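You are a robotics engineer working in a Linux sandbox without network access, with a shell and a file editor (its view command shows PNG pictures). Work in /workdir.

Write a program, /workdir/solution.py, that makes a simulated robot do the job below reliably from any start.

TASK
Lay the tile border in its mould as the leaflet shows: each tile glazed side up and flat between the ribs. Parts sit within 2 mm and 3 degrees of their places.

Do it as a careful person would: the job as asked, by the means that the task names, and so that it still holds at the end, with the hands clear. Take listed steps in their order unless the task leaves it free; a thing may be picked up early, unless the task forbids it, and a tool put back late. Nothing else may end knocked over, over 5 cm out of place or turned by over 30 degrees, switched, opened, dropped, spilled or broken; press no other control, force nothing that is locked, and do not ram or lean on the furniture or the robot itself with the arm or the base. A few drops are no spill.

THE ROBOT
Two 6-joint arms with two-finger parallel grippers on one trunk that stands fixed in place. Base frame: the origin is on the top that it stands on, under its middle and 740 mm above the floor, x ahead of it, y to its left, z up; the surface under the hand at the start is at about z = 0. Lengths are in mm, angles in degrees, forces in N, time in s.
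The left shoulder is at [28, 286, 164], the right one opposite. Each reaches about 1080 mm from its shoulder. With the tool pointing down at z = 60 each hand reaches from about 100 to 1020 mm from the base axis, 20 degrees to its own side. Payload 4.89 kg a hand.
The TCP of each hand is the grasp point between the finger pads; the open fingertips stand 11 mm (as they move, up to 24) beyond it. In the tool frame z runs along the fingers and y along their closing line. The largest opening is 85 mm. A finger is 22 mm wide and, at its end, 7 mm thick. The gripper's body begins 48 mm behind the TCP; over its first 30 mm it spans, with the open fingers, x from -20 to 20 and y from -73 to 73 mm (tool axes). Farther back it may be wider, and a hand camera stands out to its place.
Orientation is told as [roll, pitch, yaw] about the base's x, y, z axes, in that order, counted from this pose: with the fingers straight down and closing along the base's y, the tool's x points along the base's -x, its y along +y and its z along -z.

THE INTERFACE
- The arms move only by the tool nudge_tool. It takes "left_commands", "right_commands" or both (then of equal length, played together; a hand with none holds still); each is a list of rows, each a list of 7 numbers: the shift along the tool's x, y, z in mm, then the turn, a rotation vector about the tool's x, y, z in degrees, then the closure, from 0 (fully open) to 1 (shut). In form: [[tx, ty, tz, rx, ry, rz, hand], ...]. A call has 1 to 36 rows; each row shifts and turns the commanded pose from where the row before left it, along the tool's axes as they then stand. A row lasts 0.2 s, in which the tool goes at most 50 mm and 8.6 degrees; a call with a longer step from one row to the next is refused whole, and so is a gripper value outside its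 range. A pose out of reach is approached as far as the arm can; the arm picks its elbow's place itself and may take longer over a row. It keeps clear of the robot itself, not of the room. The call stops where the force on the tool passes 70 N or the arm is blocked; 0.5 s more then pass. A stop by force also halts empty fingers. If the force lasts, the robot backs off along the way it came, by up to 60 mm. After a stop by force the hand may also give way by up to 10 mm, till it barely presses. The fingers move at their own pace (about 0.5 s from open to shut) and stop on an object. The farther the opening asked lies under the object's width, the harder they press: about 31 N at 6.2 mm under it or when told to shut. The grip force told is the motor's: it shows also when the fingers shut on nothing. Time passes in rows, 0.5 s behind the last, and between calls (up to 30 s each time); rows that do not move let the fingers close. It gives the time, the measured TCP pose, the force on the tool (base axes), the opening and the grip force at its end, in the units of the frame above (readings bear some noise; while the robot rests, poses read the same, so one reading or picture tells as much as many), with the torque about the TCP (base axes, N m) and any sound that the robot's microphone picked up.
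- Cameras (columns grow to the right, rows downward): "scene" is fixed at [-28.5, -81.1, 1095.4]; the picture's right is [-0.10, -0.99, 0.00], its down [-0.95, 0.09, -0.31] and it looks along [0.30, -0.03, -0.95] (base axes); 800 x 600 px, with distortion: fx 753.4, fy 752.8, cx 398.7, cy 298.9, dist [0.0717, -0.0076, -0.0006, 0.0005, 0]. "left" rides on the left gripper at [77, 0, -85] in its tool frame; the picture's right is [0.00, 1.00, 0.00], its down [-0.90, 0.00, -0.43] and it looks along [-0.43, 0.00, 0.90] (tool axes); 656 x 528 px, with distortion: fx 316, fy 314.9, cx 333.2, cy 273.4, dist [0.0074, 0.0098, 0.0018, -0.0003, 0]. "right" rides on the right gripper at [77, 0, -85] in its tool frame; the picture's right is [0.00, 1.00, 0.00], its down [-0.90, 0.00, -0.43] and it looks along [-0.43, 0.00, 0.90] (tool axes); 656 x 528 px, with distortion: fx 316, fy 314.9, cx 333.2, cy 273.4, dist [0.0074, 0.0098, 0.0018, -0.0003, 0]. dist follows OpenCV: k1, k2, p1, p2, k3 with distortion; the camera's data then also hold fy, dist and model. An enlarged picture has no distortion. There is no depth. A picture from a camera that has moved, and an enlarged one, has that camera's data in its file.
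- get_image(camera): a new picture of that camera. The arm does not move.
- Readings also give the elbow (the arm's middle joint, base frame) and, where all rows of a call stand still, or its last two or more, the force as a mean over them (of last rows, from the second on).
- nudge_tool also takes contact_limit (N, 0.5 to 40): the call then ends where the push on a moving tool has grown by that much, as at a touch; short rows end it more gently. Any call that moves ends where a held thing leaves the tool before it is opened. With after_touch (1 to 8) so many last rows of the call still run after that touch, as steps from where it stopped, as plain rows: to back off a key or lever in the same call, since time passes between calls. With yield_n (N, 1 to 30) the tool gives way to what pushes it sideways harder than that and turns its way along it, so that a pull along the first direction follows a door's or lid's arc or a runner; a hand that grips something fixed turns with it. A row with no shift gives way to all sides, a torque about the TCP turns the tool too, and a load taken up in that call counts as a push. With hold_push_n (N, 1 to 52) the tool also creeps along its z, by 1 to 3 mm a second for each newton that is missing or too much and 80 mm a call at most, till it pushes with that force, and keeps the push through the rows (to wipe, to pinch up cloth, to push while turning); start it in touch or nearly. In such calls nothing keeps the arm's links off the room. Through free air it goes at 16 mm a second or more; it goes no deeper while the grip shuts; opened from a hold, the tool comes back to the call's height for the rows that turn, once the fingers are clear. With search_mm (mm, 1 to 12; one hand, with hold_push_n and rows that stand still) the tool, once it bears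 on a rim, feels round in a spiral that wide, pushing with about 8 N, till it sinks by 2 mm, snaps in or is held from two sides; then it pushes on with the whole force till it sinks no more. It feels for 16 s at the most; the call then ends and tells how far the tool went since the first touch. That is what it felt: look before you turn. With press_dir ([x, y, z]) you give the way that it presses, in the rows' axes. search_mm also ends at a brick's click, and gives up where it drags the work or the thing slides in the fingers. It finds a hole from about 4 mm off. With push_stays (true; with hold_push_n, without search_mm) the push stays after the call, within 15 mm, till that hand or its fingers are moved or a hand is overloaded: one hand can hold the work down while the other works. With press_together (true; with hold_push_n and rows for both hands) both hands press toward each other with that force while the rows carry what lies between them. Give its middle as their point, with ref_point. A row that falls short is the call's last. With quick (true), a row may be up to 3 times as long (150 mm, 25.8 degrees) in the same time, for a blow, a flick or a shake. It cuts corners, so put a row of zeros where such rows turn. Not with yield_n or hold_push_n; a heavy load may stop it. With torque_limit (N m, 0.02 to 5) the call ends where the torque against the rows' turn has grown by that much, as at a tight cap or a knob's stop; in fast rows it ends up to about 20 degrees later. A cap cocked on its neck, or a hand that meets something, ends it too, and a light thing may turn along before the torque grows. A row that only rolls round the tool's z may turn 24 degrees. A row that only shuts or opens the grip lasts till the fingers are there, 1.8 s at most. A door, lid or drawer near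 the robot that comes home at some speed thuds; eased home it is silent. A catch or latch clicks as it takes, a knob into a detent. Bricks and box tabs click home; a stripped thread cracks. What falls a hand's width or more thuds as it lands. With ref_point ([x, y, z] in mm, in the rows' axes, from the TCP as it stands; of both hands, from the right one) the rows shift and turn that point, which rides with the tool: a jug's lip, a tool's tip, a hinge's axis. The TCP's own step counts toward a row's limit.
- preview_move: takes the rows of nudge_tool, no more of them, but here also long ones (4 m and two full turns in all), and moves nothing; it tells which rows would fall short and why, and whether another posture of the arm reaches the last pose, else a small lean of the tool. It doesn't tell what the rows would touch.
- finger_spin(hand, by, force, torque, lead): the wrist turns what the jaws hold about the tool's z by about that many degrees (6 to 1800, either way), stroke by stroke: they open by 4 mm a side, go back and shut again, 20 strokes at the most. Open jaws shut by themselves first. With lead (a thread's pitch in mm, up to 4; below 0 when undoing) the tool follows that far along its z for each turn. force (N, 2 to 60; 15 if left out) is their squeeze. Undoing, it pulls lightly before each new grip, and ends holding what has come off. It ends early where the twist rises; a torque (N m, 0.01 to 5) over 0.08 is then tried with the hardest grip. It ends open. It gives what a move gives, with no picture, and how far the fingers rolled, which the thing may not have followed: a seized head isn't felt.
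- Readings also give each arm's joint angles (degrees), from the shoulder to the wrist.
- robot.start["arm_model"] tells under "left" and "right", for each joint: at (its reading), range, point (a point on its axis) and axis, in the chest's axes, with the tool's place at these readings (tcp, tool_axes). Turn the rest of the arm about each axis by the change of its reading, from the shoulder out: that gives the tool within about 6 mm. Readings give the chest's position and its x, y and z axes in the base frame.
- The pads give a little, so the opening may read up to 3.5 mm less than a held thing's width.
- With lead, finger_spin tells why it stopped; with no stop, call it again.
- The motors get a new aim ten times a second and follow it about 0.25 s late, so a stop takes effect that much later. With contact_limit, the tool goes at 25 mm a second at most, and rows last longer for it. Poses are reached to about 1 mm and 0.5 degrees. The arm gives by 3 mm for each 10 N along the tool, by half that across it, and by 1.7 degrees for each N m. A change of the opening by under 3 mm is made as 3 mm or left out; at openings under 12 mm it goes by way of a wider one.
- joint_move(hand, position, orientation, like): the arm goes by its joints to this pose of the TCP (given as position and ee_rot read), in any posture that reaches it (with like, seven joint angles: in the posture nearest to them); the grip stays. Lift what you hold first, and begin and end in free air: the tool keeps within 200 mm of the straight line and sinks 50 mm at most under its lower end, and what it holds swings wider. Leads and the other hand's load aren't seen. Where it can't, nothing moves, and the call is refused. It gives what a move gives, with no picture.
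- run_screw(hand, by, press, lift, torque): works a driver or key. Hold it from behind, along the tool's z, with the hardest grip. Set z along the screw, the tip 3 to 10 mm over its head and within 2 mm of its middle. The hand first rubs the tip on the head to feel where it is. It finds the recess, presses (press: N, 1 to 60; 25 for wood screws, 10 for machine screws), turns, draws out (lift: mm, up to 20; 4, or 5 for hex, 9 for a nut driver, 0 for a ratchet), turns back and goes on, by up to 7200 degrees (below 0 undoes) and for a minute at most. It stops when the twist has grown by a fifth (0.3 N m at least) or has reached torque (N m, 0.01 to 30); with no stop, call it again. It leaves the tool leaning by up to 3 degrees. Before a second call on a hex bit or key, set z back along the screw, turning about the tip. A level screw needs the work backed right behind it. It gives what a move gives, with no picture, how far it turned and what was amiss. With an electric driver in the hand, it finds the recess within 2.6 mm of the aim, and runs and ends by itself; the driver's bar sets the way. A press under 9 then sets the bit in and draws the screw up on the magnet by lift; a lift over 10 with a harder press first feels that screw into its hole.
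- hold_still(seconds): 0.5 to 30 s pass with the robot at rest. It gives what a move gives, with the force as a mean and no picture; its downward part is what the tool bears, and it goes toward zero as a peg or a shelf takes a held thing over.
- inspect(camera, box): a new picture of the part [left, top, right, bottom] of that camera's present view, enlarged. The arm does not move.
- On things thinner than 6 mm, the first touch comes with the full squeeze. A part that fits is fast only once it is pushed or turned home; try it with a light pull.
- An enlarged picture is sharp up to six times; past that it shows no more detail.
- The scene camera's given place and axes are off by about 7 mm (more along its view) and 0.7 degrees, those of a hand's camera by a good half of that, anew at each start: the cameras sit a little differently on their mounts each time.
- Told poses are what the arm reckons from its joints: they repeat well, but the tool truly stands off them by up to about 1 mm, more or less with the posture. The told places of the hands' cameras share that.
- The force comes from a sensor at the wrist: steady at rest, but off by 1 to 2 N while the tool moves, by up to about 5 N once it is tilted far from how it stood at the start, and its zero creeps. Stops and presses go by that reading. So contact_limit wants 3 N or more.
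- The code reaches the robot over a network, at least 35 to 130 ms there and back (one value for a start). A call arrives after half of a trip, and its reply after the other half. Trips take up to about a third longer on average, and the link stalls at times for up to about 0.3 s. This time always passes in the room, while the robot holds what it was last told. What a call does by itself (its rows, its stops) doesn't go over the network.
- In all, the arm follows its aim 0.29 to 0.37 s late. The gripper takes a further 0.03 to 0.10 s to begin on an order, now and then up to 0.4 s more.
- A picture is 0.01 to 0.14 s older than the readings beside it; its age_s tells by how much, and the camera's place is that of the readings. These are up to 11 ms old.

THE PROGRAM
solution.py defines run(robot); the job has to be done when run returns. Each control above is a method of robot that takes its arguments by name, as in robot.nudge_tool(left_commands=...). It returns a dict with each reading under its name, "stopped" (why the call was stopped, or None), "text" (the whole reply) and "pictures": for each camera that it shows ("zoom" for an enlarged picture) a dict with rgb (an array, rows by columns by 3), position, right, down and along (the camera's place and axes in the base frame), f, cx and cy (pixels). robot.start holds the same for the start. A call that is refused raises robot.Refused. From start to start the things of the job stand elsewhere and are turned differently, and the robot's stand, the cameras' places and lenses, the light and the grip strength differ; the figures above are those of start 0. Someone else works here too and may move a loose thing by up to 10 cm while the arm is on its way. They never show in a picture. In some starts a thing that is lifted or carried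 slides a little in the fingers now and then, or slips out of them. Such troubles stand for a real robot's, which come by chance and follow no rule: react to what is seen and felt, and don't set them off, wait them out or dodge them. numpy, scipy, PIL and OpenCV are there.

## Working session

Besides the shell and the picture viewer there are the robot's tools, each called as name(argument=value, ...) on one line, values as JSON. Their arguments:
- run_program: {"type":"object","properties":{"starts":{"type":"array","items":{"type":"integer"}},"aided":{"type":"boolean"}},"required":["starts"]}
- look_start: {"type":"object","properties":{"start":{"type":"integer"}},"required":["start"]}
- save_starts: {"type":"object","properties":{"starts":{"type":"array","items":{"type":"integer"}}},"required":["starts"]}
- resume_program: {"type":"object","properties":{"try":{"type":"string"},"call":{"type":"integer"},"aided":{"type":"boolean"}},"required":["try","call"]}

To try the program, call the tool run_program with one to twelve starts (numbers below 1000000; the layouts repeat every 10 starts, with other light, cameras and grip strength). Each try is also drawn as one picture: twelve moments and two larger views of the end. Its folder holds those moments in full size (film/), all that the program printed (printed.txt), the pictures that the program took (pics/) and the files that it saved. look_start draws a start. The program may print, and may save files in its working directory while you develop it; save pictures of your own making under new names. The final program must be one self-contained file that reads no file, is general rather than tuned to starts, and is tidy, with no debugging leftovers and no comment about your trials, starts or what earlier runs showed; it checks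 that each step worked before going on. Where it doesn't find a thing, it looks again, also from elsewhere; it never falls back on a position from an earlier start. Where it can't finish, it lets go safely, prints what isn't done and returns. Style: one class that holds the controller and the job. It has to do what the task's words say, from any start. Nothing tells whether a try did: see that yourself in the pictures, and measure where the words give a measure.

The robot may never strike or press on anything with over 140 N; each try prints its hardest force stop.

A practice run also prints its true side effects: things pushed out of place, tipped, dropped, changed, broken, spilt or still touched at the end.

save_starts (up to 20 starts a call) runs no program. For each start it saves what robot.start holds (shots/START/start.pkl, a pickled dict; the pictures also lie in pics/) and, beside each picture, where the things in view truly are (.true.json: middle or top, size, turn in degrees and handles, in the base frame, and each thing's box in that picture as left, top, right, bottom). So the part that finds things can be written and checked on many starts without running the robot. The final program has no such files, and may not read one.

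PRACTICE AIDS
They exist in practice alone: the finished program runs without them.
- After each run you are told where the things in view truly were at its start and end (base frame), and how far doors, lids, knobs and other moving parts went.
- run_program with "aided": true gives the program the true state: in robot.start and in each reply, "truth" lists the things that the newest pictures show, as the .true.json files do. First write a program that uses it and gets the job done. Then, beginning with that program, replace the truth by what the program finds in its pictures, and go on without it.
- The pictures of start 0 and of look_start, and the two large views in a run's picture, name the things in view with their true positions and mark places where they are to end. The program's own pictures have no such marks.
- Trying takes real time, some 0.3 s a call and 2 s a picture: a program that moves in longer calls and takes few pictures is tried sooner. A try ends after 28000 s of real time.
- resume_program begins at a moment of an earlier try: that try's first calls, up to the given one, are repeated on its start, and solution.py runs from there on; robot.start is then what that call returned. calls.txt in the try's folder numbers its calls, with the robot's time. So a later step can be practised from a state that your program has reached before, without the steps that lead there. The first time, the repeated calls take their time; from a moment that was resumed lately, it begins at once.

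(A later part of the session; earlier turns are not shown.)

```bash
cd /workdir && grep -n -E 'CHAOS|^> (refind_mould|check)|passed|force' runs/011_start15/trace.txt | cut -c1-200 | head -60
```

```text
26:   mv r [289.  149.4  17.9   0.    0.   86.6] err [ 0.3  0.2 25.   0.   0.   0.2] op 24.0 F [-0.1, -0.2, 1.2] [4]  the force on the tool changed by as much as 
55:   mv l [289.1 149.1  17.9   0.    0.   86.6] err [-0.1  0.  25.2  0.   0.1 -0.2] op 24.3 F [-0.1, 0.6, 1.4] [4] the force on the tool changed by as much as w
112:!!! CHAOS drop at [339.  332.2  62.1   0.   -0.1  56.1]
141:   mv l [378.2 393.3  19.9   0.   21.8   6.4] err [-0.2 -0.5 13.  -0.2 -0.2  0.2] op 49.1 F [1.1, 0.7, 0.8] [4]  the force on the tool changed by as much as 
164:   mv l [293.8 227.4  41.2   0.    0.   86.5] err [-0.  -0.3  3.3 -0.1  0.1 -0.1] op 49.1 F [0.4, 0.4, 1.6] [4] the force on the tool changed by as much as w
169:   mv l [294.  227.2  49.9   0.    0.   86.5] err [ 0.4  0.4  4.9  0.   0.1 -0.1] op 24.3 F [-0.3, 0.0, 1.1] [4] the force on the tool changed by as much as w
195:   mv r [291.4 188.4  41.1   0.    0.   86.5] err [-0.1 -0.2  3.  -0.1  0.1 -0.2] op 48.9 F [0.5, -0.4, 1.0] [4]  the force on the tool changed by as much as 
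200:   mv r [291.7 188.3  49.9   0.    0.   86.5] err [-0.5 -0.2  4.7  0.1 -0.1  0.1] op 24.0 F [0.1, 0.1, 0.8] [4]  the force on the tool changed by as much as 
223:   mv l [371.6 393.6  22.1   0.  -15.   86.6] err [ 0.1  0.1 12.2 -0.2 -0.1  0.2] op 48.9 F [0.5, 0.3, 1.1] [4]  the force on the tool changed by as much as 
227:!!! CHAOS mould [261.8 125.   19.  -93.5] + [-27.7   2.9   0.   -0.8]
247:   mv l [261.8 151.7  41.5   0.    0.   85.7] err [-0.4 -0.1  6.1  0.2  0.1 -0. ] op 49.1 F [0.3, 0.4, 1.0] [4] the force on the tool changed by as much as w
252:   mv l [262.  151.9  49.9   0.    0.   85.7] err [ 0.4 -0.2  9.   0.   0.  -0. ] op 24.3 F [-0.1, 0.4, 1.3] [4] the force on the tool changed by as much as w
274:   mv l [266.1 150.6  49.9   0.    0.   86.8] err [ 0.3 -0.1  9.  -0.1 -0.1 -0.1] op 24.3 F [0.1, 0.2, 1.2] [4] the force on the tool changed by as much as w
296:   mv l [265.  151.3  49.9   0.    0.   86.3] err [ 0.8 -0.4  9.   0.2  0.1 -0.1] op 24.3 F [-0.2, 0.4, 0.9] [4] the force on the tool changed by as much as w
318:   mv l [265.5 150.7  49.9   0.    0.   86.4] err [-0.1 -0.6  8.8  0.1  0.1 -0. ] op 24.0 F [0.1, 0.4, 0.9] [4] the force on the tool changed by as much as w
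340:   mv l [266.  150.6  49.9   0.    0.   86.7] err [ 0.1 -0.7  9.   0.   0.  -0.2] op 24.3 F [-0.2, 0.6, 1.2] [4] the force on the tool changed by as much as w
362:   mv l [267.2 150.7  49.9   0.    0.   86.7] err [ 0.4 -0.2  8.9  0.1  0.   0. ] op 24.3 F [0.0, 0.4, 1.1] [4] the force on the tool changed by as much as w
384:   mv l [265.6 150.8  49.9   0.    0.   86.4] err [-0.4 -0.3  9.3 -0.1  0.   0. ] op 24.3 F [-0.1, 0.4, 1.0] [4] the force on the tool changed by as much as w
414:!!! CHAOS drop at [270.1  91.   67.9  -0.    0.   85.8]
452:   mv l [344.8  81.6  21.2   0.    0.   83.2] err [-0.1 -0.1 19.2  0.1  0.   0.3] op 49.1 F [-0.2, 0.6, 1.2] [4]  the force on the tool changed by as much as 
455:> refind_mould left t 587.2
475:   mv l [344.1 -62.6  23.9   0.    0.   38.2] err [ 0.   0.3 12.3  0.  -0.1 -0.2] op 23.2 F [0.0, 1.1, 1.6] [4]  the force on the tool changed by as much as 
499:   mv r [286.2 110.6  41.2   0.    0.   86.5] err [-0.4  0.1  2.9 -0.1  0.2  0.1] op 48.9 F [0.3, -0.6, 0.9] [4]  the force on the tool changed by as much as 
504:   mv r [286.3 110.4  49.9   0.    0.   86.5] err [ 0.  -0.1  4.9  0.1  0.   0.1] op 24.0 F [-0.1, -0.8, 1.1] [4]  the force on the tool changed by as much as 
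523:!!! CHAOS tumble at [ 331.4 -132.2   73.4   -0.     0.1   86.4] 58.47640234161811
559:   mv r [284.7  83.6  41.    0.    0.   86.5] err [ 0.6  0.2  3.   0.3  0.  -0.1] op 49.1 F [1.5, -0.1, 0.8] [4]  the force on the tool changed by as much as 
564:   mv r [284.9  84.3  49.9   0.    0.   86.5] err [ 0.1 -0.1  4.7 -0.1  0.2 -0. ] op 24.3 F [-0.4, -0.4, 1.4] [4]  the force on the tool changed by as much as 
583:!!! CHAOS tumble at [264.5 -38.7  73.6   0.1  -0.   87. ] 66.14139504066232
619:   mv r [283.1  58.9  41.3   0.    0.   86.5] err [ 0.  -0.4  2.9  0.3 -0.1  0. ] op 49.1 F [-0.2, -1.1, 1.8] [4]  the force on the tool changed by as much as 
624:   mv r [283.3  58.5  49.9   0.    0.   86.5] err [-0.   0.1  4.8 -0.1  0.1  0. ] op 24.3 F [0.3, -0.7, 1.6] [4]  the force on the tool changed by as much as 
644:!!! CHAOS tumble at [230.3 402.2  75.2  -0.1  25.1  -3.6] 55.27298878188189
703:   mv l [373.6 394.3  22.9  -0.   25.   40.4] err [-0.1  0.2 12.5 -0.1  0.1 -0.1] op 49.1 F [1.2, 1.5, 2.6] [4]  the force on the tool changed by as much as 
726:   mv l [280.5  20.   41.3   0.    0.   86.4] err [ 0.7 -0.3  3.1  0.2 -0.1 -0.1] op 49.1 F [0.5, 0.4, 1.0] [4] the force on the tool changed by as much as w
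731:   mv l [280.9  20.1  49.9   0.    0.   86.4] err [ 0.3  0.3  5.  -0.1  0.1  0.2] op 24.3 F [-0.6, 1.3, 1.6] [4] the force on the tool changed by as much as w
750:!!! CHAOS drop at [233.  200.1  68.7   0.   -0.   86.4]
784:   mv l [241.7 243.1  43.3   0.    0.   86.4] err [ 0.5  0.4  8.7 -0.1  0.  -0.1] op 49.1 F [0.0, 1.2, 2.2] [4] the force on the tool changed by as much as w
789:   mv l [242.1 243.2  49.9   0.    0.   86.4] err [ 0.4 -0.5  5.   0.1  0.  -0.1] op 24.0 F [-0.4, 1.0, 1.5] [4] the force on the tool changed by as much as w
807:!!! CHAOS drop at [244.2 208.1  68.1  -0.    0.   86.4]
840:   mv l [239.4 204.9  41.2   0.    0.   86.4] err [ 0.3  0.3 10.9 -0.3 -0.1  0.1] op 49.1 F [-0.8, 1.4, 1.7] [4] the force on the tool changed by as much as w
845:   mv l [239.7 204.5  49.9   0.    0.   86.4] err [-0.2 -0.1  5.3  0.4  0.1  0.1] op 24.3 F [-0.7, 0.8, 1.4] [4] the force on the tool changed by as much as w
870:   mv r [237.1 165.7  54.4   0.    0.   86.4] err [ 1.  -0.4  4.8 -0.3  0.1 -0.2] op 49.1 F [0.0, 0.0, 1.2] [4]  the force on the tool changed by as much as 
875:   mv r [237.5 165.5  49.9   0.    0.   86.4] err [ 0.9  1.  18.2  0.3 -0.1  0.4] op 23.5 F [0.5, -0.5, 1.2] [4]  the force on the tool changed by as much as 
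904:!!! CHAOS tumble at [240.  190.2  96.3  -1.8   0.   -4.6] 57.68236512829526
940:   mv l [236.9 165.2  54.7   0.    0.   86.5] err [ 0.8 -0.   6.3 -0.1  0.  -0.1] op 49.1 F [-0.8, 1.2, 0.2] [4] the force on the tool changed by as much as w
976:   mv l [331.5 319.   23.9  -0.   32.4  39.5] err [-0.1  0.3 12.4  0.1 -0.   0.1] op 23.2 F [0.3, 1.9, 1.6] [4]  the force on the tool changed by as much as 
998:   mv l [236.9 165.1  54.6   0.    0.   86.5] err [ 0.3 -0.9  5.1 -0.1 -0.2  0.2] op 49.1 F [-0.6, 1.1, 0.6] [4] the force on the tool changed by as much as w
1003:   mv l [237.2 165.2  49.9   0.    0.   86.5] err [ 0.9  0.1 17.5  0.   0.4 -0.3] op 24.3 F [-1.1, 0.8, 7.4] [4] the force on the tool changed by as much as w
1038:   mv r [237.1 165.4  54.5   0.    0.   86.5] err [-0.3  0.2 20.6  0.1  0.1  0.3] op 48.9 F [0.4, -1.0, -0.5] [4]  the force on the tool changed by as much as 
1043:   mv r [237.3 165.6  49.9   0.    0.   86.5] err [ 0.1 -0.  13.   0.  -0.4 -0.2] op 49.1 F [1.0, -0.6, 1.6] [4]  the force on the tool changed by as much as 
1079:   mv l [236.8 165.8  54.8   0.    0.   86.5] err [ 0.8 -0.2  5.8 -0.1 -0.3 -0. ] op 49.1 F [-1.2, 0.8, 0.0] [4] the force on the tool changed by as much as w
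1084:   mv l [237.1 165.4  49.9   0.    0.   86.5] err [-0.4  0.  13.5  0.1  0.  -0. ] op 49.1 F [-0.6, 0.8, 0.6] [4] the force on the tool changed by as much as w
1115:   mv l [332.7 319.9  24.4   0.   35.   38.9] err [ 0.2 -0.1 33.4 -0.5 -0.2 -0.4] op 23.2 F [0.6, 1.6, 0.2] [4]  the force on the tool changed by as much as 
1132:!!! CHAOS tumble at [182.5 -69.   89.7  -0.    0.1  86.5] 55.411643240717765
1167:   mv r [235.3 139.6  54.4   0.    0.   86.5] err [-0.   0.6  4.7  0.1 -0.2 -0.1] op 49.1 F [1.0, -1.0, 1.1] [4]  the force on the tool changed by as much as 
1172:   mv r [235.6 139.5  49.9   0.    0.   86.5] err [ 1.3  0.1 17.8  0.3  0.1  0.1] op 24.0 F [0.0, -3.5, 8.1] [4]  the force on the tool changed by as much as 
1206:   mv l [235.1 139.7  58.    0.    0.   86.5] err [ 0.1  0.1  7.3  0.   0.  -0. ] op 49.1 F [-1.6, 0.9, 0.0] [4] the force on the tool changed by as much as w
1211:   mv l [235.3 139.6  49.9   0.    0.   86.5] err [ 5.5 -1.1 14.7 -1.6  0.1  0.1] op 25.1 F [1.6, 0.8, 1.1] [4] the force on the tool changed by as much as w
1242:   mv l [215.4 -68.3  22.4   0.    1.8  85.8] err [-0.1 -0.6 13.7  0.   0.1 -0.1] op 49.1 F [-1.0, 1.2, 0.1] [4]  the force on the tool changed by as much as 
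1265:   mv r [234.8 139.2  54.4   0.    0.   86.5] err [ 0.8 -0.3  4.9 -0.2  0.  -0.1] op 49.1 F [0.6, -1.0, 1.2] [4]  the force on the tool changed by as much as 
1270:   mv r [235.2 139.6  49.9   0.    0.   86.5] err [ 5.6 -0.2 14.2 -1.1 -0.4 -0.2] op 24.8 F [3.5, -2.2, 1.4] [4]  the force on the tool changed by as much as 
```

```bash
cd /workdir && grep -v -E '^   (mv|pic)' runs/011_start15/trace.txt | awk '/^> try_cell/{p=1} p' | sed -n 1,130p | cut -c1-200
```

```text
> try_cell cell(yellow,-104.0,26.0) 0 t 104.9
> lay left yellow49 [362.5 384.4  15. ] yaw 40.8 tilt 0.0 e0.71 c0.98 grip(w49.0 d3 op66.0 sqTrue) cell(yellow,-104.0,26.0) 86.55 t 104.9
> pick left yellow49 [362.5 384.4  15. ] yaw 40.8 tilt 0.0 e0.71 c0.98 grip(w49.0 d3 op66.0 sqTrue) t 104.9
   fit yellow49 [361.8 385.2  15. ] yaw 40.7 tilt 0.0 e0.68 c0.97 d [-0.6  0.8  0. ]
< pick [ 0.7 -0.  18.1]
!!! CHAOS drop at [339.  332.2  62.1   0.   -0.1  56.1]
> scan left [338.9 332.3] 220 True t 126.6
   find 2 [('yellow', 49)] 5.6s
       yellow49 [342.7 352.7  23. ] yaw -38.6 tilt 21.8 e0.67 c0.77
       TRUE {'name': 'square yellow tile', 'centre': [343.0, 353.0, 23.0], 'yaw': 51.0, 'tilt': 22, 'foot_top_z': [9.0, 38.0]}
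< carry False
# call 91
> try_cell cell(yellow,-104.0,26.0) 1 t 136.7
> shift yellow49 [342.7 352.7  23. ] yaw -38.6 tilt 21.8 e0.67 c0.77 t 136.7
> pick left yellow49 [342.7 352.7  23. ] yaw -38.6 tilt 21.8 e0.67 c0.77 grip(w49.0 d3 op66.0 sqFalse) t 136.7
   fit yellow49 [342.5 353.2  23. ] yaw -39.1 tilt 21.8 e0.75 c1.00 d [-0.2  0.5  0. ]
< pick [-0.3 -0.  18.4]
> set_down left yellow49 [342.5 353.2  23. ] yaw -39.1 tilt 21.8 e0.67 c0.77 grip(w49.0 d3 op66.0 sqFalse) [378.2 393.3  31.9   0.   21.8   6.4] yellow49 [371.5 392.5  15. ] yaw 6.4 tilt 0.0 t 151.3
< carry True
< shift True
# call 104
> try_cell cell(yellow,-104.0,26.0) 2 t 159.3
> lay left yellow49 [371.5 392.5  15. ] yaw 6.4 tilt 0.0 grip(w49.0 d3 op66.0 sqTrue) cell(yellow,-104.0,26.0) 86.55 t 159.3
> pick left yellow49 [371.5 392.5  15. ] yaw 6.4 tilt 0.0 grip(w49.0 d3 op66.0 sqTrue) t 159.3
   fit yellow49 [371.8 391.2  15. ] yaw 6.3 tilt 0.0 e0.68 c1.00 d [ 0.3 -1.3  0. ]
< pick [ 0.1  0.  18.2]
< carry True
   fit yellow49 [294.1 226.7  42.7] yaw 86.7 tilt 0.2 e0.67 c1.00 d [ 0.2 -0.8 -0.7]
< see_held yellow49 [294.2 227.4  41.7] yaw 86.7 tilt 0.2
   mould fit([261.7 125.   19.  -93.5] 0.91 n58) d [ 0.2 -0.  -0.  -0. ]
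> seat left cell(yellow,-104.0,26.0) yellow49 [294.  227.2  25. ] yaw -93.5 tilt 0.0 86.53 t 177.1
< touch 30.80
# call 124
> try_cell cell(red,-65.0,26.0) 0 t 185.3
> lay right red23 [ 343.3 -115.5   15. ] yaw 86.8 tilt 0.0 e0.68 c0.97 grip(w49.0 d3 op66.0 sqTrue) cell(red,-65.0,26.0) 86.53 t 188.8
> pick right red23 [ 343.3 -115.5   15. ] yaw 86.8 tilt 0.0 e0.68 c0.97 grip(w49.0 d3 op66.0 sqTrue) t 188.8
   fit red23 [ 342.6 -115.6   15. ] yaw 86.8 tilt 0.0 e0.64 c0.93 d [-0.7 -0.1  0. ]
< pick [-0.   0.  18.1]
< carry True
   fit red23 [292.  190.7  41.5] yaw 86.8 tilt 0.1 e0.60 c1.00 d [ 0.4  1.9 -2.2]
< see_held red23 [291.9 188.8  43.7] yaw 86.8 tilt 0.1
   mould fit([261.8 125.   18.9 -93.5] 0.78 n65) d [ 0.1  0.  -0.1 -0. ]
> seat right cell(red,-65.0,26.0) red23 [291.7 188.3  25. ] yaw -93.5 tilt 0.0 86.52 t 206.7
< touch 30.70
# call 147
> try_cell cell(green,-26.0,26.0) 0 t 216.2
> shift green49 [283.4 318.3  15. ] yaw -3.4 tilt 0.0 e0.62 c0.97 t 220.5
> pick left green49 [283.4 318.3  15. ] yaw -3.4 tilt 0.0 e0.62 c0.97 grip(w49.0 d3 op66.0 sqFalse) t 220.5
   fit green49 [283.  318.3  15. ] yaw -3.4 tilt 0.0 e0.59 c0.87 d [-0.3 -0.1  0. ]
< pick [ 6.2 -0.  18.4]
> set_down left green49 [283.  318.3  15. ] yaw -3.4 tilt 0.0 e0.62 c0.97 grip(w49.0 d3 op66.0 sqFalse) [371.6 393.6  34.1   0.  -15.   86.6] green49 [371.5 392.5  15. ] yaw -3.4 tilt 0.0 t 233.3
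< carry True
< shift True
!!! CHAOS mould [261.8 125.   19.  -93.5] + [-27.7   2.9   0.   -0.8]
# call 168
> try_cell cell(green,-26.0,26.0) 1 t 240.5
> lay left green49 [371.5 392.5  15. ] yaw -3.4 tilt 0.0 grip(w49.0 d3 op66.0 sqTrue) cell(green,-26.0,26.0) 85.71 t 240.5
> pick left green49 [371.5 392.5  15. ] yaw -3.4 tilt 0.0 grip(w49.0 d3 op66.0 sqTrue) t 240.5
   fit green49 [371.9 392.9  15. ] yaw -3.2 tilt 0.0 e0.56 c0.96 d [0.3 0.4 0. ]
< pick [-0.2  0.  18.5]
< carry True
   fit green49 [261.9 151.8  43.9] yaw 85.7 tilt 0.3 e0.63 c0.94 d [ 0.4 -0.6 -0.1]
< see_held green49 [261.8 152.4  43.2] yaw 85.7 tilt 0.3
   mould fit([234.1 126.9  19.  -94.2] 0.40 n68) d [-0.1 -1.  -0.   0. ]
> seat left cell(green,-26.0,26.0) green49 [262.  151.9  25. ] yaw -94.3 tilt 0.0 85.71 t 256.0
< touch 35.00
> scan left [262.  151.9] 220 True t 275.7
   find 3 [('green', 49)] 4.7s
       green49 [266.1 150.6  28.8] yaw 86.8 tilt 6.7 e0.68 c0.97
       TRUE {'name': 'square green tile', 'centre': [266.0, 151.0, 29.0], 'yaw': -93.0, 'tilt': 9, 'foot_top_z': [19.0, 38.0]}
# call 198
> try_cell cell(green,-26.0,26.0) 2 t 285.3
> seat left cell(green,-26.0,26.0) green49 [266.1 150.6  28.8] yaw 86.8 tilt 6.7 e0.68 c0.97 85.71 t 285.3
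< touch 34.90
> scan left [262.  151.9] 220 True t 315.0
   find 4 [('green', 49)] 4.3s
       green49 [265.  151.3  29.4] yaw -3.7 tilt 6.6 e0.68 c0.97
       TRUE {'name': 'square green tile', 'centre': [265.0, 151.0, 29.0], 'yaw': -94.0, 'tilt': 9, 'foot_top_z': [19.0, 39.0]}
# call 216
> try_cell cell(green,-26.0,26.0) 3 t 325.3
> seat left cell(green,-26.0,26.0) green49 [265.  151.3  29.4] yaw -3.7 tilt 6.6 e0.68 c0.97 85.71 t 325.3
< touch 35.00
> scan left [262.  151.9] 220 True t 354.3
   find 5 [('green', 49)] 4.4s
       green49 [265.5 150.7  29.4] yaw 86.4 tilt 5.5 e0.67 c0.97
       TRUE {'name': 'square green tile', 'centre': [265.0, 151.0, 29.0], 'yaw': -93.0, 'tilt': 9, 'foot_top_z': [19.0, 39.0]}
# call 234
> try_cell cell(green,-26.0,26.0) 4 t 364.2
> seat left cell(green,-26.0,26.0) green49 [265.5 150.7  29.4] yaw 86.4 tilt 5.5 e0.67 c0.97 85.71 t 364.2
< touch 34.80
> scan left [262.  151.9] 220 True t 393.2
   find 6 [('green', 49)] 3.8s
       green49 [266.  150.6  29. ] yaw -3.3 tilt 5.2 e0.67 c0.97
       TRUE {'name': 'square green tile', 'centre': [266.0, 151.0, 29.0], 'yaw': -93.0, 'tilt': 9, 'foot_top_z': [19.0, 38.0]}
# call 252
> try_cell cell(green,-26.0,26.0) 5 t 403.2
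> seat left cell(green,-26.0,26.0) green49 [266.  150.6  29. ] yaw -3.3 tilt 5.2 e0.67 c0.97 85.71 t 403.2
< touch 35.00
> scan left [262.  151.9] 220 True t 431.8
   find 7 [('green', 49)] 4.3s
       green49 [267.2 150.7  28.9] yaw -3.3 tilt 5.1 e0.68 c0.97
       TRUE {'name': 'square green tile', 'centre': [267.0, 151.0, 29.0], 'yaw': -93.0, 'tilt': 9, 'foot_top_z': [19.0, 38.0]}
# call 270
> try_cell cell(green,-26.0,26.0) 6 t 442.1
> seat left cell(green,-26.0,26.0) green49 [267.2 150.7  28.9] yaw -3.3 tilt 5.1 e0.68 c0.97 85.71 t 442.1
< touch 34.90
> scan left [262.  151.9] 220 True t 471.1
   find 8 [('green', 49)] 4.3s
       green49 [265.6 150.8  29. ] yaw -3.6 tilt 5.0 e0.68 c0.97
       TRUE {'name': 'square green tile', 'centre': [266.0, 151.0, 29.0], 'yaw': -93.0, 'tilt': 9, 'foot_top_z': [19.0, 39.0]}
# call 288
> try_cell cell(green,-26.0,26.0) 7 t 481.2
> seat left cell(green,-26.0,26.0) green49 [265.6 150.8  29. ] yaw -3.6 tilt 5.0 e0.68 c0.97 85.71 t 481.2
< touch 35.20
> scan left [262.  151.9] 220 True t 510.3
   find 9 [('green', 49)] 3.9s
       green49 [266.1 150.6  29. ] yaw 86.6 tilt 5.1 e0.67 c0.97
       TRUE {'name': 'square green tile', 'centre': [266.0, 151.0, 29.0], 'yaw': -93.0, 'tilt': 9, 'foot_top_z': [19.0, 38.0]}
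# call 306
> try_cell cell(brown,13.0,26.0) 0 t 520.1
> lay right brown23 [346.5 -60.6  15. ] yaw 86.7 tilt 0.0 e0.65 c0.92 grip(w49.0 d3 op66.0 sqTrue) cell(brown,13.0,26.0) 85.71 t 527.5
> pick right brown23 [346.5 -60.6  15. ] yaw 86.7 tilt 0.0 e0.65 c0.92 grip(w49.0 d3 op66.0 sqTrue) t 527.5
   fit brown23 [345.9 -61.   15. ] yaw 86.6 tilt 0.0 e0.62 c0.89 d [-0.6 -0.3  0. ]
< pick [ 0.   0.  17.6]
!!! CHAOS drop at [270.1  91.   67.9  -0.    0.   85.8]
> scan left [278.8  72.6] 220 True t 542.7
   find 10 [('brown', 23)] 4.1s
       brown23 [272.3  86.   27.2] yaw 84.1 tilt 5.4 e0.65 c0.93
       TRUE {'name': 'narrow brown tile', 'centre': [272.0, 86.0, 28.0], 'yaw': -96.0, 'tilt': 6, 'foot_top_z': [19.0, 36.0]}
< carry False
```

```bash
cd /workdir && grep -n '^   mv' runs/011_start15/trace.txt | grep -v 'changed by as much' | grep -E '[a-z]{3,} [a-z]+ [a-z]+' | cut -c1-220; grep -v -E '^   (pic|fit|mould)' runs/011_start15/trace.txt | awk '/cell\(red,-39.0,-26.0\) 0/{p=1} p' | sed -n 1,120p | cut -c1-190
```

```text
677:   mv l [213.6 398.5 152.8   0.  -15.   95.5] err [53.3 -6.3  0.8 -0.1 -0.1 -0. ] op 85.3 F [0.7, 0.1, -0.1]   the arm was blocked (arm near the robot's bo
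874:   mv r [237.2 165.6  62.9   0.1  -0.   86.5] err [ 1.2  0.7  2.3 -0.2 -0.2  0.2] op 26.5 F [0.8, -0.8, 2.7]   the held thing left the tool; the commanded 
878:   mv r [239.7 166.3  75.8   0.1  -0.1  86.8] err [-0.8 -0.5 -1.5 -0.2  0.1  0. ] op 24.0 F [0.7, -0.8, 0.3]   the held thing left the tool; the commanded 
945:   mv l [237.2 165.5  49.9   0.    0.   86.5] err [ 1.6 -0.2 13.8  0.3  0.2  0.2] op 28.1 F [-0.5, 2.1, 6.5] [4] the held thing left the tool; the commanded p
948:   mv l [238.9 165.3  74.9   0.3   0.2  86.7] err [-0.6  0.1 -1.8 -0.3  0.1  0. ] op 24.3 F [-0.6, 1.2, -0.6]  the held thing left the tool; the commanded p
1006:   mv l [237.4 165.6  75.6   0.    0.3  86.3] err [-0.7  0.1 -1.   0.2 -0.1  0.1] op 24.0 F [-1.0, 0.8, -0.7]  the held thing left the tool; the commanded p
1171:   mv r [235.7 139.3  62.9  -0.1   0.2  86.5] err [ 1.4 -0.2  1.7 -0.   0.   0. ] op 27.3 F [1.1, -2.0, 3.5]   the held thing left the tool; the commanded 
1175:   mv r [238.  139.5  75.7   0.1   0.1  86.6] err [-0.6 -0.5 -1.7 -0.5  0.2  0. ] op 24.0 F [1.8, -2.4, 1.1]   the held thing left the tool; the commanded 
1592:   mv r [ 609.7 -446.8  130.6    0.    20.    -3.4] err [-6.9  2.3 40.9  0.9 -9.8  2.3] op 85.6 F [-7.2, -0.9, 3.4]   the force on the tool passed its limit at 97
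1593:   mv r [ 632.8 -446.   196.5    0.9   10.2   -1.1] err [-31.    1.4 -24.    0.3   2.8   0.5] op 85.3 F [-1.5, -0.9, -0.6]   the arm was blocked (hand on something outsi
1594:   mv r [ 609.7 -446.8  130.6    0.    20.    -3.4] err [-8.3  2.  42.   1.2 -7.   2.8] op 85.3 F [-2.2, -2.2, 1.2]   the arm was blocked (hand on something outsi
1595:   mv r [ 636.1 -448.3  107.7    0.    35.    -3.4] err [-35.2   3.5  64.9   1.2 -21.9   2.8] op 85.3 F [-1.4, -2.0, -0.5]   the arm was blocked (hand on something outsi
1596:   mv r [ 636.1 -448.3  107.7    0.    35.    -3.4] err [-35.5   3.5  64.9   1.2 -21.9   2.7] op 85.3 F [-1.4, -1.5, -0.6]   the arm was blocked (hand on something outsi
1608:   mv r [ 581.1 -452.9  135.4    7.1   13.     1.6] err [-19.    4.4 -12.1  -1.3   2.9  -2.5] op 71.6 F [-5.9, -2.6, 7.5]   the force on the tool passed its limit at 84
1613:   mv r [ 579.7 -453.4  135.4    7.2   12.5    3.5] err [-20.    3.4 -14.   -1.2   2.9  -1.4] op 76.7 F [-4.7, -3.5, 1.6]   the force on the tool passed its limit at 70
1617:   mv r [ 581.6 -452.6  137.8    6.9   13.     2.9] err [-18.4   3.2 -12.5  -0.8   3.   -2.6] op 78.0 F [-3.9, -0.4, 4.4]   the force on the tool passed its limit at 81
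1622:   mv r [ 580.5 -453.3  137.9    7.1   12.7    3.2] err [-18.8   3.2 -12.3  -1.8   3.5  -2.1] op 70.5 F [-3.8, -1.3, 3.2]   the force on the tool passed its limit at 75
1626:   mv r [ 581.1 -452.3  138.2    6.8   12.8    2.6] err [-18.4   3.8 -13.2  -1.1   3.6  -2.1] op 78.8 F [-4.8, 0.1, 0.9]   the force on the tool passed its limit at 73
1631:   mv r [ 581.1 -452.7  138.9    6.9   13.     2.9] err [-18.6   2.8 -12.6  -1.    3.3  -2.2] op 68.9 F [-4.5, -2.7, 2.8]   the force on the tool passed its limit at 74
> try_cell cell(red,-39.0,-26.0) 0 t 1022.3
   mv l [400. 330. 330.   0.   0.   0.] err [-1.1 -0.1  1.   0.  -0.2  0.1] op 65.6 F [-0.5, 0.5, 0.4]  
> lay right red23 [ 258.4 -110.5   15. ] yaw 86.9 tilt 0.0 e0.69 c0.97 grip(w49.0 d3 op66.0 sqTrue) cell(red,-39.0,-26.0) 86.41 t 1025.7
> pick right red23 [ 258.4 -110.5   15. ] yaw 86.9 tilt 0.0 e0.69 c0.97 grip(w49.0 d3 op66.0 sqTrue) t 1025.7
   mv r [ 258.4 -110.5   91.2    0.     0.    86.9] err [-0.8  0.3  0.7  0.1 -0.1 -0.1] op 65.9 F [0.1, -0.6, 0.4]  
   mv r [ 258.  -110.6   63.2    0.     0.    87. ] err [-0.2  0.   1.   0.1  0.  -0.2] op 65.9 F [-0.1, -0.7, 0.3]  
   mv r [ 258.  -110.6   41.2    0.     0.    87. ] err [-0.3  0.  -0.6  0.1  0.  -0.2] op 65.9 F [-0.2, -0.8, 0.6] [4] 
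   mv r [ 258.  -110.6   33.2    0.     0.    87. ] err [-0.1  0.1  0.   0.1  0.   0.3] op 65.9 F [-0.6, -0.6, 0.5] [4] 
   mv r [ 257.9 -110.6   33.2    0.     0.    87.1] err [-0.1  0.1  0.2  0.1  0.   0.2] op 49.1 F [-0.4, -0.7, 0.7]  
< pick [ 0.1 -0.  18.4]
   mv r [237.3 165.5  68.7   0.    0.   86.4] err [ 0.   0.3 -0.3 -0.3  0.1 -0. ] op 49.1 F [-0.3, -1.0, -0.1]  
< carry True
< see_held red23 [237.7 165.6  50. ] yaw 86.4 tilt 0.3
   mv r [237.1 165.7  54.4   0.    0.   86.4] err [ 1.  -0.4  4.8 -0.3  0.1 -0.2] op 49.1 F [0.0, 0.0, 1.2] [4]  the force on the tool changed by as much as 
   mv r [238.1 165.3  59.2  -0.3   0.1  86.2] err [ 0.   0.  -0.1  0.   0.   0. ] op 57.2 F [0.1, -0.5, -0.2]  
> seat right cell(red,-39.0,-26.0) red23 [237.5 165.5  25. ] yaw -93.6 tilt 0.0 86.44 t 1042.0
   mv r [237.5 165.5  62.9   0.    0.   86.4] err [-0.7  0.3 -0.1  0.2 -0.1  0.3] op 57.2 F [-0.1, -0.8, 0.0]  
   mv r [237.2 165.6  62.9   0.1  -0.   86.5] err [ 1.2  0.7  2.3 -0.2 -0.2  0.2] op 26.5 F [0.8, -0.8, 2.7]   the held thing left the tool; the commanded 
   mv r [237.5 165.5  49.9   0.    0.   86.4] err [ 0.9  1.  18.2  0.3 -0.1  0.4] op 23.5 F [0.5, -0.5, 1.2] [4]  the force on the tool changed by as much as 
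   mv r [238.4 166.5  68.1   0.3  -0.1  86.8] err [ 1.6 -0.4 -2.6 -0.5  0.1 -0.1] op 26.5 F [2.6, -1.9, 3.3] [6] 
< touch 41.75
   mv r [239.7 166.3  75.8   0.1  -0.1  86.8] err [-0.8 -0.5 -1.5 -0.2  0.1  0. ] op 24.0 F [0.7, -0.8, 0.3]   the held thing left the tool; the commanded 
   mv r [237.5 165.5  95.    0.    0.   86.4] err [-0.2  0.5  0.  -0.1 -0.1 -0.1] op 65.9 F [0.2, -0.9, 0.0]  
> scan left [237.5 165.5] 220 True t 1051.6
   mv r [ 400. -330.  330.    0.    0.    0.] err [-0.5  0.1  1.3  0.2  0.1  0. ] op 65.9 F [-0.4, -0.5, 0.5]  
   mv l [237.5 162.  152.8   0.  -15.   91. ] err [ 0.1 -0.8 -0.3 -0.1 -0.2  0. ] op 85.3 F [0.1, 0.5, -0.2]  
   mv l [279.9 166.2 146.    0.    5.    1. ] err [ 0.2  0.1  0.1 -0.2 -0.2  0.1] op 85.3 F [-0.4, 0.7, 0.1]  
   mv l [237.4 169.  152.8   0.  -15.  -89. ] err [-0.1 -0.2  0.5 -0.2  0.   0. ] op 85.3 F [0.1, 1.2, 0.4]  
   find 17 [('red', 23)] 5.2s
       red23 [231.7 165.6  37.4] yaw 86.5 tilt 31.4 e0.65 c0.92
       TRUE {'name': 'narrow red tile', 'centre': [232.0, 166.0, 37.0], 'yaw': -94.0, 'tilt': 33, 'foot_top_z': [19.0, 55.0]}
# call 673
> try_cell cell(red,-39.0,-26.0) 1 t 1067.3
> shift red23 [231.7 165.6  37.4] yaw 86.5 tilt 31.4 e0.65 c0.92 t 1067.3
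> pick left red23 [231.7 165.6  37.4] yaw 86.5 tilt 31.4 e0.65 c0.92 grip(w23.0 d3 op40.0 sqFalse) t 1067.3
   mv l [225.9 168.5 116.2  -1.8   0.   -4.6] err [ 0.4  0.  -0.   0.2 -0.1 -0. ] op 40.5 F [-0.5, 0.9, 0.2]  
   mv l [223.9 168.1  88.3  -1.8   0.   -4.6] err [-0.4  0.2  0.8  0.2 -0.1 -0.1] op 40.5 F [-0.3, 0.9, 0.2]  
   mv l [223.9 167.4  66.3  -1.8   0.   -4.6] err [-0.4 -0.6  0.1 -0.3  0.1  0. ] op 40.5 F [-0.3, 0.8, -0.1] [4] 
   mv l [223.9 167.2  58.3  -1.8   0.   -4.6] err [-0.1  0.4 -0.2 -0.2  0.2  0. ] op 40.5 F [-0.2, 0.7, 0.2] [4] 
   mv l [223.8 167.4  58.2  -1.9   0.1  -4.6] err [ 0.1  0.2 -0.   0.3 -0.1 -0.1] op 23.2 F [-0.2, 0.9, 0.7]  
< pick [-6.  -0.  20.8]
> set_down left red23 [229.8 166.1  37.4] yaw 86.4 tilt 31.4 e0.65 c0.92 grip(w23.0 d3 op40.0 sqFalse) [331.1 318.8  36.    0.   31.3  40.4] red23 [326.8 315.1  15. ] yaw 130.4 tilt 0.0 t 10
!!! CHAOS tumble at [240.  190.2  96.3  -1.8   0.   -4.6] 57.68236512829526
   mv l [255.1 188.9  95.9  -1.8  57.7  -4.6] err [ 0.2 -0.   0.3 -0.3  0.  -0.4] op 23.2 F [2.7, 1.9, -0.9]  
   mv l [255.2 188.9  96.   -1.9  57.7  -4.8] err [ 0.   0.2  0.1 -0.2  0.  -0.2] op 34.0 F [2.4, 2.1, -0.6]  
   mv l [240.  190.2 100.   -1.8   0.   -4.6] err [-0.3  0.4  0.5  0.3 -0.   0.2] op 34.0 F [-0.5, 0.8, -0.1]  
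   mv l [239.9 190.3 115.2  -1.7   0.   -4.5] err [-0.5  0.4 -0.   0.2 -0.   0.1] op 34.0 F [-0.7, 1.5, -0.4]  
   mv l [239.7 190.5 115.2  -1.6   0.   -4.5] err [-0.2  0.2  0.1  0.1 -0.   0.1] op 14.0 F [-0.5, 1.1, -0.8]  
> scan left [223.9 167.5] 220 True t 1094.6
   mv l [223.6 164.  152.8   0.  -15.   85.2] err [ 0.5 -0.2 -0.  -0.1  0.2  0.1] op 85.3 F [-0.1, 0.0, -0.5]  
   mv l [266.2 163.9 146.    0.    5.   -4.8] err [ 0.4 -0.4 -0.3  0.   0.   0. ] op 85.3 F [-0.9, 0.8, 0.2]  
   mv l [224.2 171.  152.8   0.  -15.  -94.8] err [ 0.5 -0.  -0.  -0.1  0.2  0. ] op 85.3 F [0.4, 1.2, 0.6]  
   find 18 [('red', 23)] 5.4s
       red23 [239.6 195.   37.7] yaw 84.8 tilt 2.0 e0.62 c0.88
       TRUE {'name': 'narrow red tile', 'centre': [241.0, 195.0, 37.0], 'yaw': -96.0, 'tilt': 0, 'foot_top_z': [31.0, 43.0]}
< carry False
< shift True
# call 696
> try_cell cell(red,-39.0,-26.0) 2 t 1106.5
> lay left red23 [239.6 195.   37.7] yaw 84.8 tilt 2.0 e0.62 c0.88 grip(w49.0 d3 op66.0 sqTrue) cell(red,-39.0,-26.0) 86.44 t 1106.5
> pick left red23 [239.6 195.   37.7] yaw 84.8 tilt 2.0 e0.62 c0.88 grip(w49.0 d3 op66.0 sqTrue) t 1106.5
   mv l [237.  195.7 113.8  -2.    0.3  84.7] err [ 0.4  0.  -0.3  0.1 -0.2  0.2] op 65.9 F [-0.5, 0.9, 0.3]  
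   mv l [239.3 195.1  85.8  -2.    0.3  83.3] err [-0.  -0.4  0.6  0.1  0.3 -0.1] op 65.9 F [-0.4, 1.1, 0.6]  
   mv l [240.  194.9  63.9  -2.    0.3  83.3] err [-0.1  0.1 -0.3 -0.  -0.2 -0.1] op 65.9 F [-0.9, 1.7, 0.1] [4] 
   mv l [240.3 194.9  55.9  -2.    0.3  83.3] err [-0.5 -0.2  0.2 -0.  -0.1 -0.1] op 65.9 F [-0.8, 1.2, 0.5] [4] 
   mv l [240.1 194.8  56.   -2.    0.3  83.3] err [-0.2 -0.1  0.4 -0.  -0.1 -0.1] op 49.1 F [-0.7, 0.7, 1.4]  
< pick [-0.3 -0.  18.7]
   mv l [237.5 165.5  69.    0.    0.   86.4] err [-0.4  0.  -0.4 -0.1  0.  -0. ] op 49.1 F [-0.6, 1.3, -0.3]  
< carry True
< see_held red23 [237.4 165.8  49.7] yaw 86.4 tilt 0.1
   mv l [236.9 165.2  54.7   0.    0.   86.5] err [ 0.8 -0.   6.3 -0.1  0.  -0.1] op 49.1 F [-0.8, 1.2, 0.2] [4] the force on the tool changed by as much as w
   mv l [237.7 165.2  61.   -0.1   0.   86.4] err [0. 0. 0. 0. 0. 0.] op 57.2 F [-0.9, 0.9, 0.1]  
> seat left cell(red,-39.0,-26.0) red23 [237.2 165.5  25. ] yaw -93.5 tilt 0.0 86.48 t 1129.2
   mv l [237.2 165.5  62.9   0.    0.   86.5] err [-0.7  0.1  0.  -0.1  0.  -0.1] op 57.2 F [-0.3, 1.0, -0.3]  
   mv l [236.8 165.5  62.9  -0.    0.   86.5] err [ 0.9 -0.   3.4 -0.1  0.3  0.3] op 25.7 F [1.4, 1.5, 8.2]  
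   mv l [237.2 165.5  49.9   0.    0.   86.5] err [ 1.6 -0.2 13.8  0.3  0.2  0.2] op 28.1 F [-0.5, 2.1, 6.5] [4] the held thing left the tool; the commanded p
   mv l [238.8 165.3  63.7   0.3   0.2  86.7] err [0.  0.  1.6 0.1 0.1 0. ] op 25.9 F [-1.0, 2.3, 8.1] [6] 
< touch 41.49
   mv l [238.9 165.3  74.9   0.3   0.2  86.7] err [-0.6  0.1 -1.8 -0.3  0.1  0. ] op 24.3 F [-0.6, 1.2, -0.6]  the held thing left the tool; the commanded p
   mv l [255.6 140.9  98.1   0.    0.3  86.7] err [-0.5  0.5  0.5  0.  -0.1  0. ] op 24.3 F [-1.2, 0.9, -0.1]  
   mv l [237.2 165.5  95.    0.    0.   86.5] err [ 0.2 -0.3 -0.1  0.   0.2  0.2] op 65.9 F [-0.8, 0.4, 0.0]  
> scan left [237.2 165.5] 220 True t 1139.6
   mv l [237.1 162.  152.8   0.  -15.   88.1] err [-0.4 -0.3 -0.  -0.2  0.1 -0.3] op 84.8 F [-0.9, 0.7, -0.9]  
   mv l [279.6 164.1 146.    0.    5.   -1.9] err [ 0.3 -0.4  0.2  0.  -0.1 -0. ] op 84.8 F [-1.0, 1.1, -0.1]  
   mv l [237.3 169.  152.8   0.  -15.  -91.9] err [ 0.1 -0.4 -0.  -0.1  0.1  0.2] op 84.8 F [-0.1, 1.6, 0.6]  
   find 19 [('red', 23)] 5.9s
       red23 [234.4 165.2  36.9] yaw 84.7 tilt 32.4 e0.64 c0.92
       TRUE {'name': 'narrow red tile', 'centre': [235.0, 165.0, 37.0], 'yaw': -95.0, 'tilt': 34, 'foot_top_z': [19.0, 56.0]}
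# call 725
> try_cell cell(red,-39.0,-26.0) 3 t 1149.8
> shift red23 [234.4 165.2  36.9] yaw 84.7 tilt 32.4 e0.64 c0.92 t 1149.8
> pick left red23 [234.4 165.2  36.9] yaw 84.7 tilt 32.4 e0.64 c0.92 grip(w23.0 d3 op40.0 sqFalse) t 1149.8
   mv l [228.4 166.2 115.8  -0.3   0.   -5.5] err [-0.  -0.1 -0.2  0.2  0.1 -0. ] op 40.5 F [-0.9, 0.7, 0.2]  
   mv l [227.9 166.3  87.8  -0.3   0.   -4.8] err [-0.1  0.4  0.1  0.3  0.2 -0.2] op 40.5 F [-0.8, 0.8, 0.2]  
   mv l [227.8 166.2  65.8  -0.3   0.   -4.8] err [-0.4  0.7 -0.3 -0.1 -0.   0.1] op 40.5 F [-1.0, 0.7, 0.2] [4] 
   mv l [227.8 166.1  57.8  -0.3   0.   -4.8] err [-0.1 -0.6 -0.1 -0.1 -0.   0.1] op 40.5 F [-1.3, 0.8, 0.2] [4] 
   mv l [227.8 165.9  57.8  -0.3   0.   -4.7] err [ 0.  -0.3  0.  -0.1 -0.   0. ] op 23.2 F [-1.2, 0.6, 0.0]  
< pick [-6.   0.  20.9]
> set_down left red23 [233.8 165.5  36.9] yaw 85.4 tilt 32.4 e0.64 c0.92 grip(w23.0 d3 op40.0 sqFalse) [331.5 319.   35.9  -0.   32.4  39.5] red23 [326.8 315.1  15. ] yaw 129.5 tilt 0.0 t 11
   mv l [331.5 319.   71.1  -0.   32.4  39.5] err [-0.2  0.5  0.4  0.2 -0.1  0.1] op 23.2 F [0.6, 2.0, -0.2]  
< carry True
   mv l [331.5 319.   23.9  -0.   32.4  39.5] err [-0.1  0.3 12.4  0.1 -0.   0.1] op 23.2 F [0.3, 1.9, 1.6] [4]  the force on the tool changed by as much as 
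   mv l [331.4 319.3  36.3   0.1  32.4  39.6] err [ 0.  -0.1  0.   0.   0.   0. ] op 40.0 F [0.7, 2.0, 0.3]  
   mv l [355.4 339.   85.3   0.1  32.4  39.6] err [-0.2  0.  -0.7  0.  -0.2  0. ] op 40.0 F [0.2, 2.0, -0.3]  
< shift True
# call 738
> try_cell cell(red,-39.0,-26.0) 4 t 1177.1
> lay left red23 [326.8 315.1  15. ] yaw 129.5 tilt 0.0 grip(w49.0 d3 op66.0 sqTrue) cell(red,-39.0,-26.0) 86.48 t 1177.1
> pick left red23 [326.8 315.1  15. ] yaw 129.5 tilt 0.0 grip(w49.0 d3 op66.0 sqTrue) t 1177.1
   mv l [326.8 315.1  91.2   0.    0.  -50.5] err [-0.5 -0.3 -0.2 -0.2  0.1  0.2] op 65.9 F [-0.9, 0.7, -0.1]  
   mv l [327.2 315.7  63.2   0.    0.  -51.4] err [-0.2  0.3  0.9 -0.1 -0.3  0.1] op 65.9 F [-0.8, 0.6, 0.3]  
   mv l [327.2 315.7  41.2   0.    0.  -51.4] err [-0.3  0.1 -0.5  0.  -0.4  0.2] op 65.9 F [-1.0, 1.0, 0.2] [4] 
   mv l [327.2 315.7  33.2   0.    0.  -51.4] err [ 0.   0.1  0.3 -0.2  0.1 -0.3] op 65.9 F [-0.6, 0.9, -0.4] [4] 
   mv l [327.2 315.7  33.3  -0.1   0.  -51.5] err [ 0.   0.1  0.3 -0.1  0.1 -0.2] op 49.1 F [-1.6, 0.8, 2.5]  
< pick [-0.1 -0.  18.6]
   mv l [237.2 165.5  68.9   0.    0.   86.5] err [ 0.2  0.1 -0.9 -0.1 -0.2  0.2] op 49.1 F [-0.8, 1.6, -0.6]  
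< carry True
< see_held red23 [237.7 165.8  47.8] yaw 86.7 tilt 0.2
   mv l [236.9 165.1  54.6   0.    0.   86.5] err [ 0.3 -0.9  5.1 -0.1 -0.2  0.2] op 49.1 F [-0.6, 1.1, 0.6] [4] the force on the tool changed by as much as w
   mv l [237.2 164.2  59.7  -0.1  -0.2  86.7] err [0.  0.1 0.  0.  0.  0. ] op 57.2 F [-0.9, 1.2, -0.1]  
```

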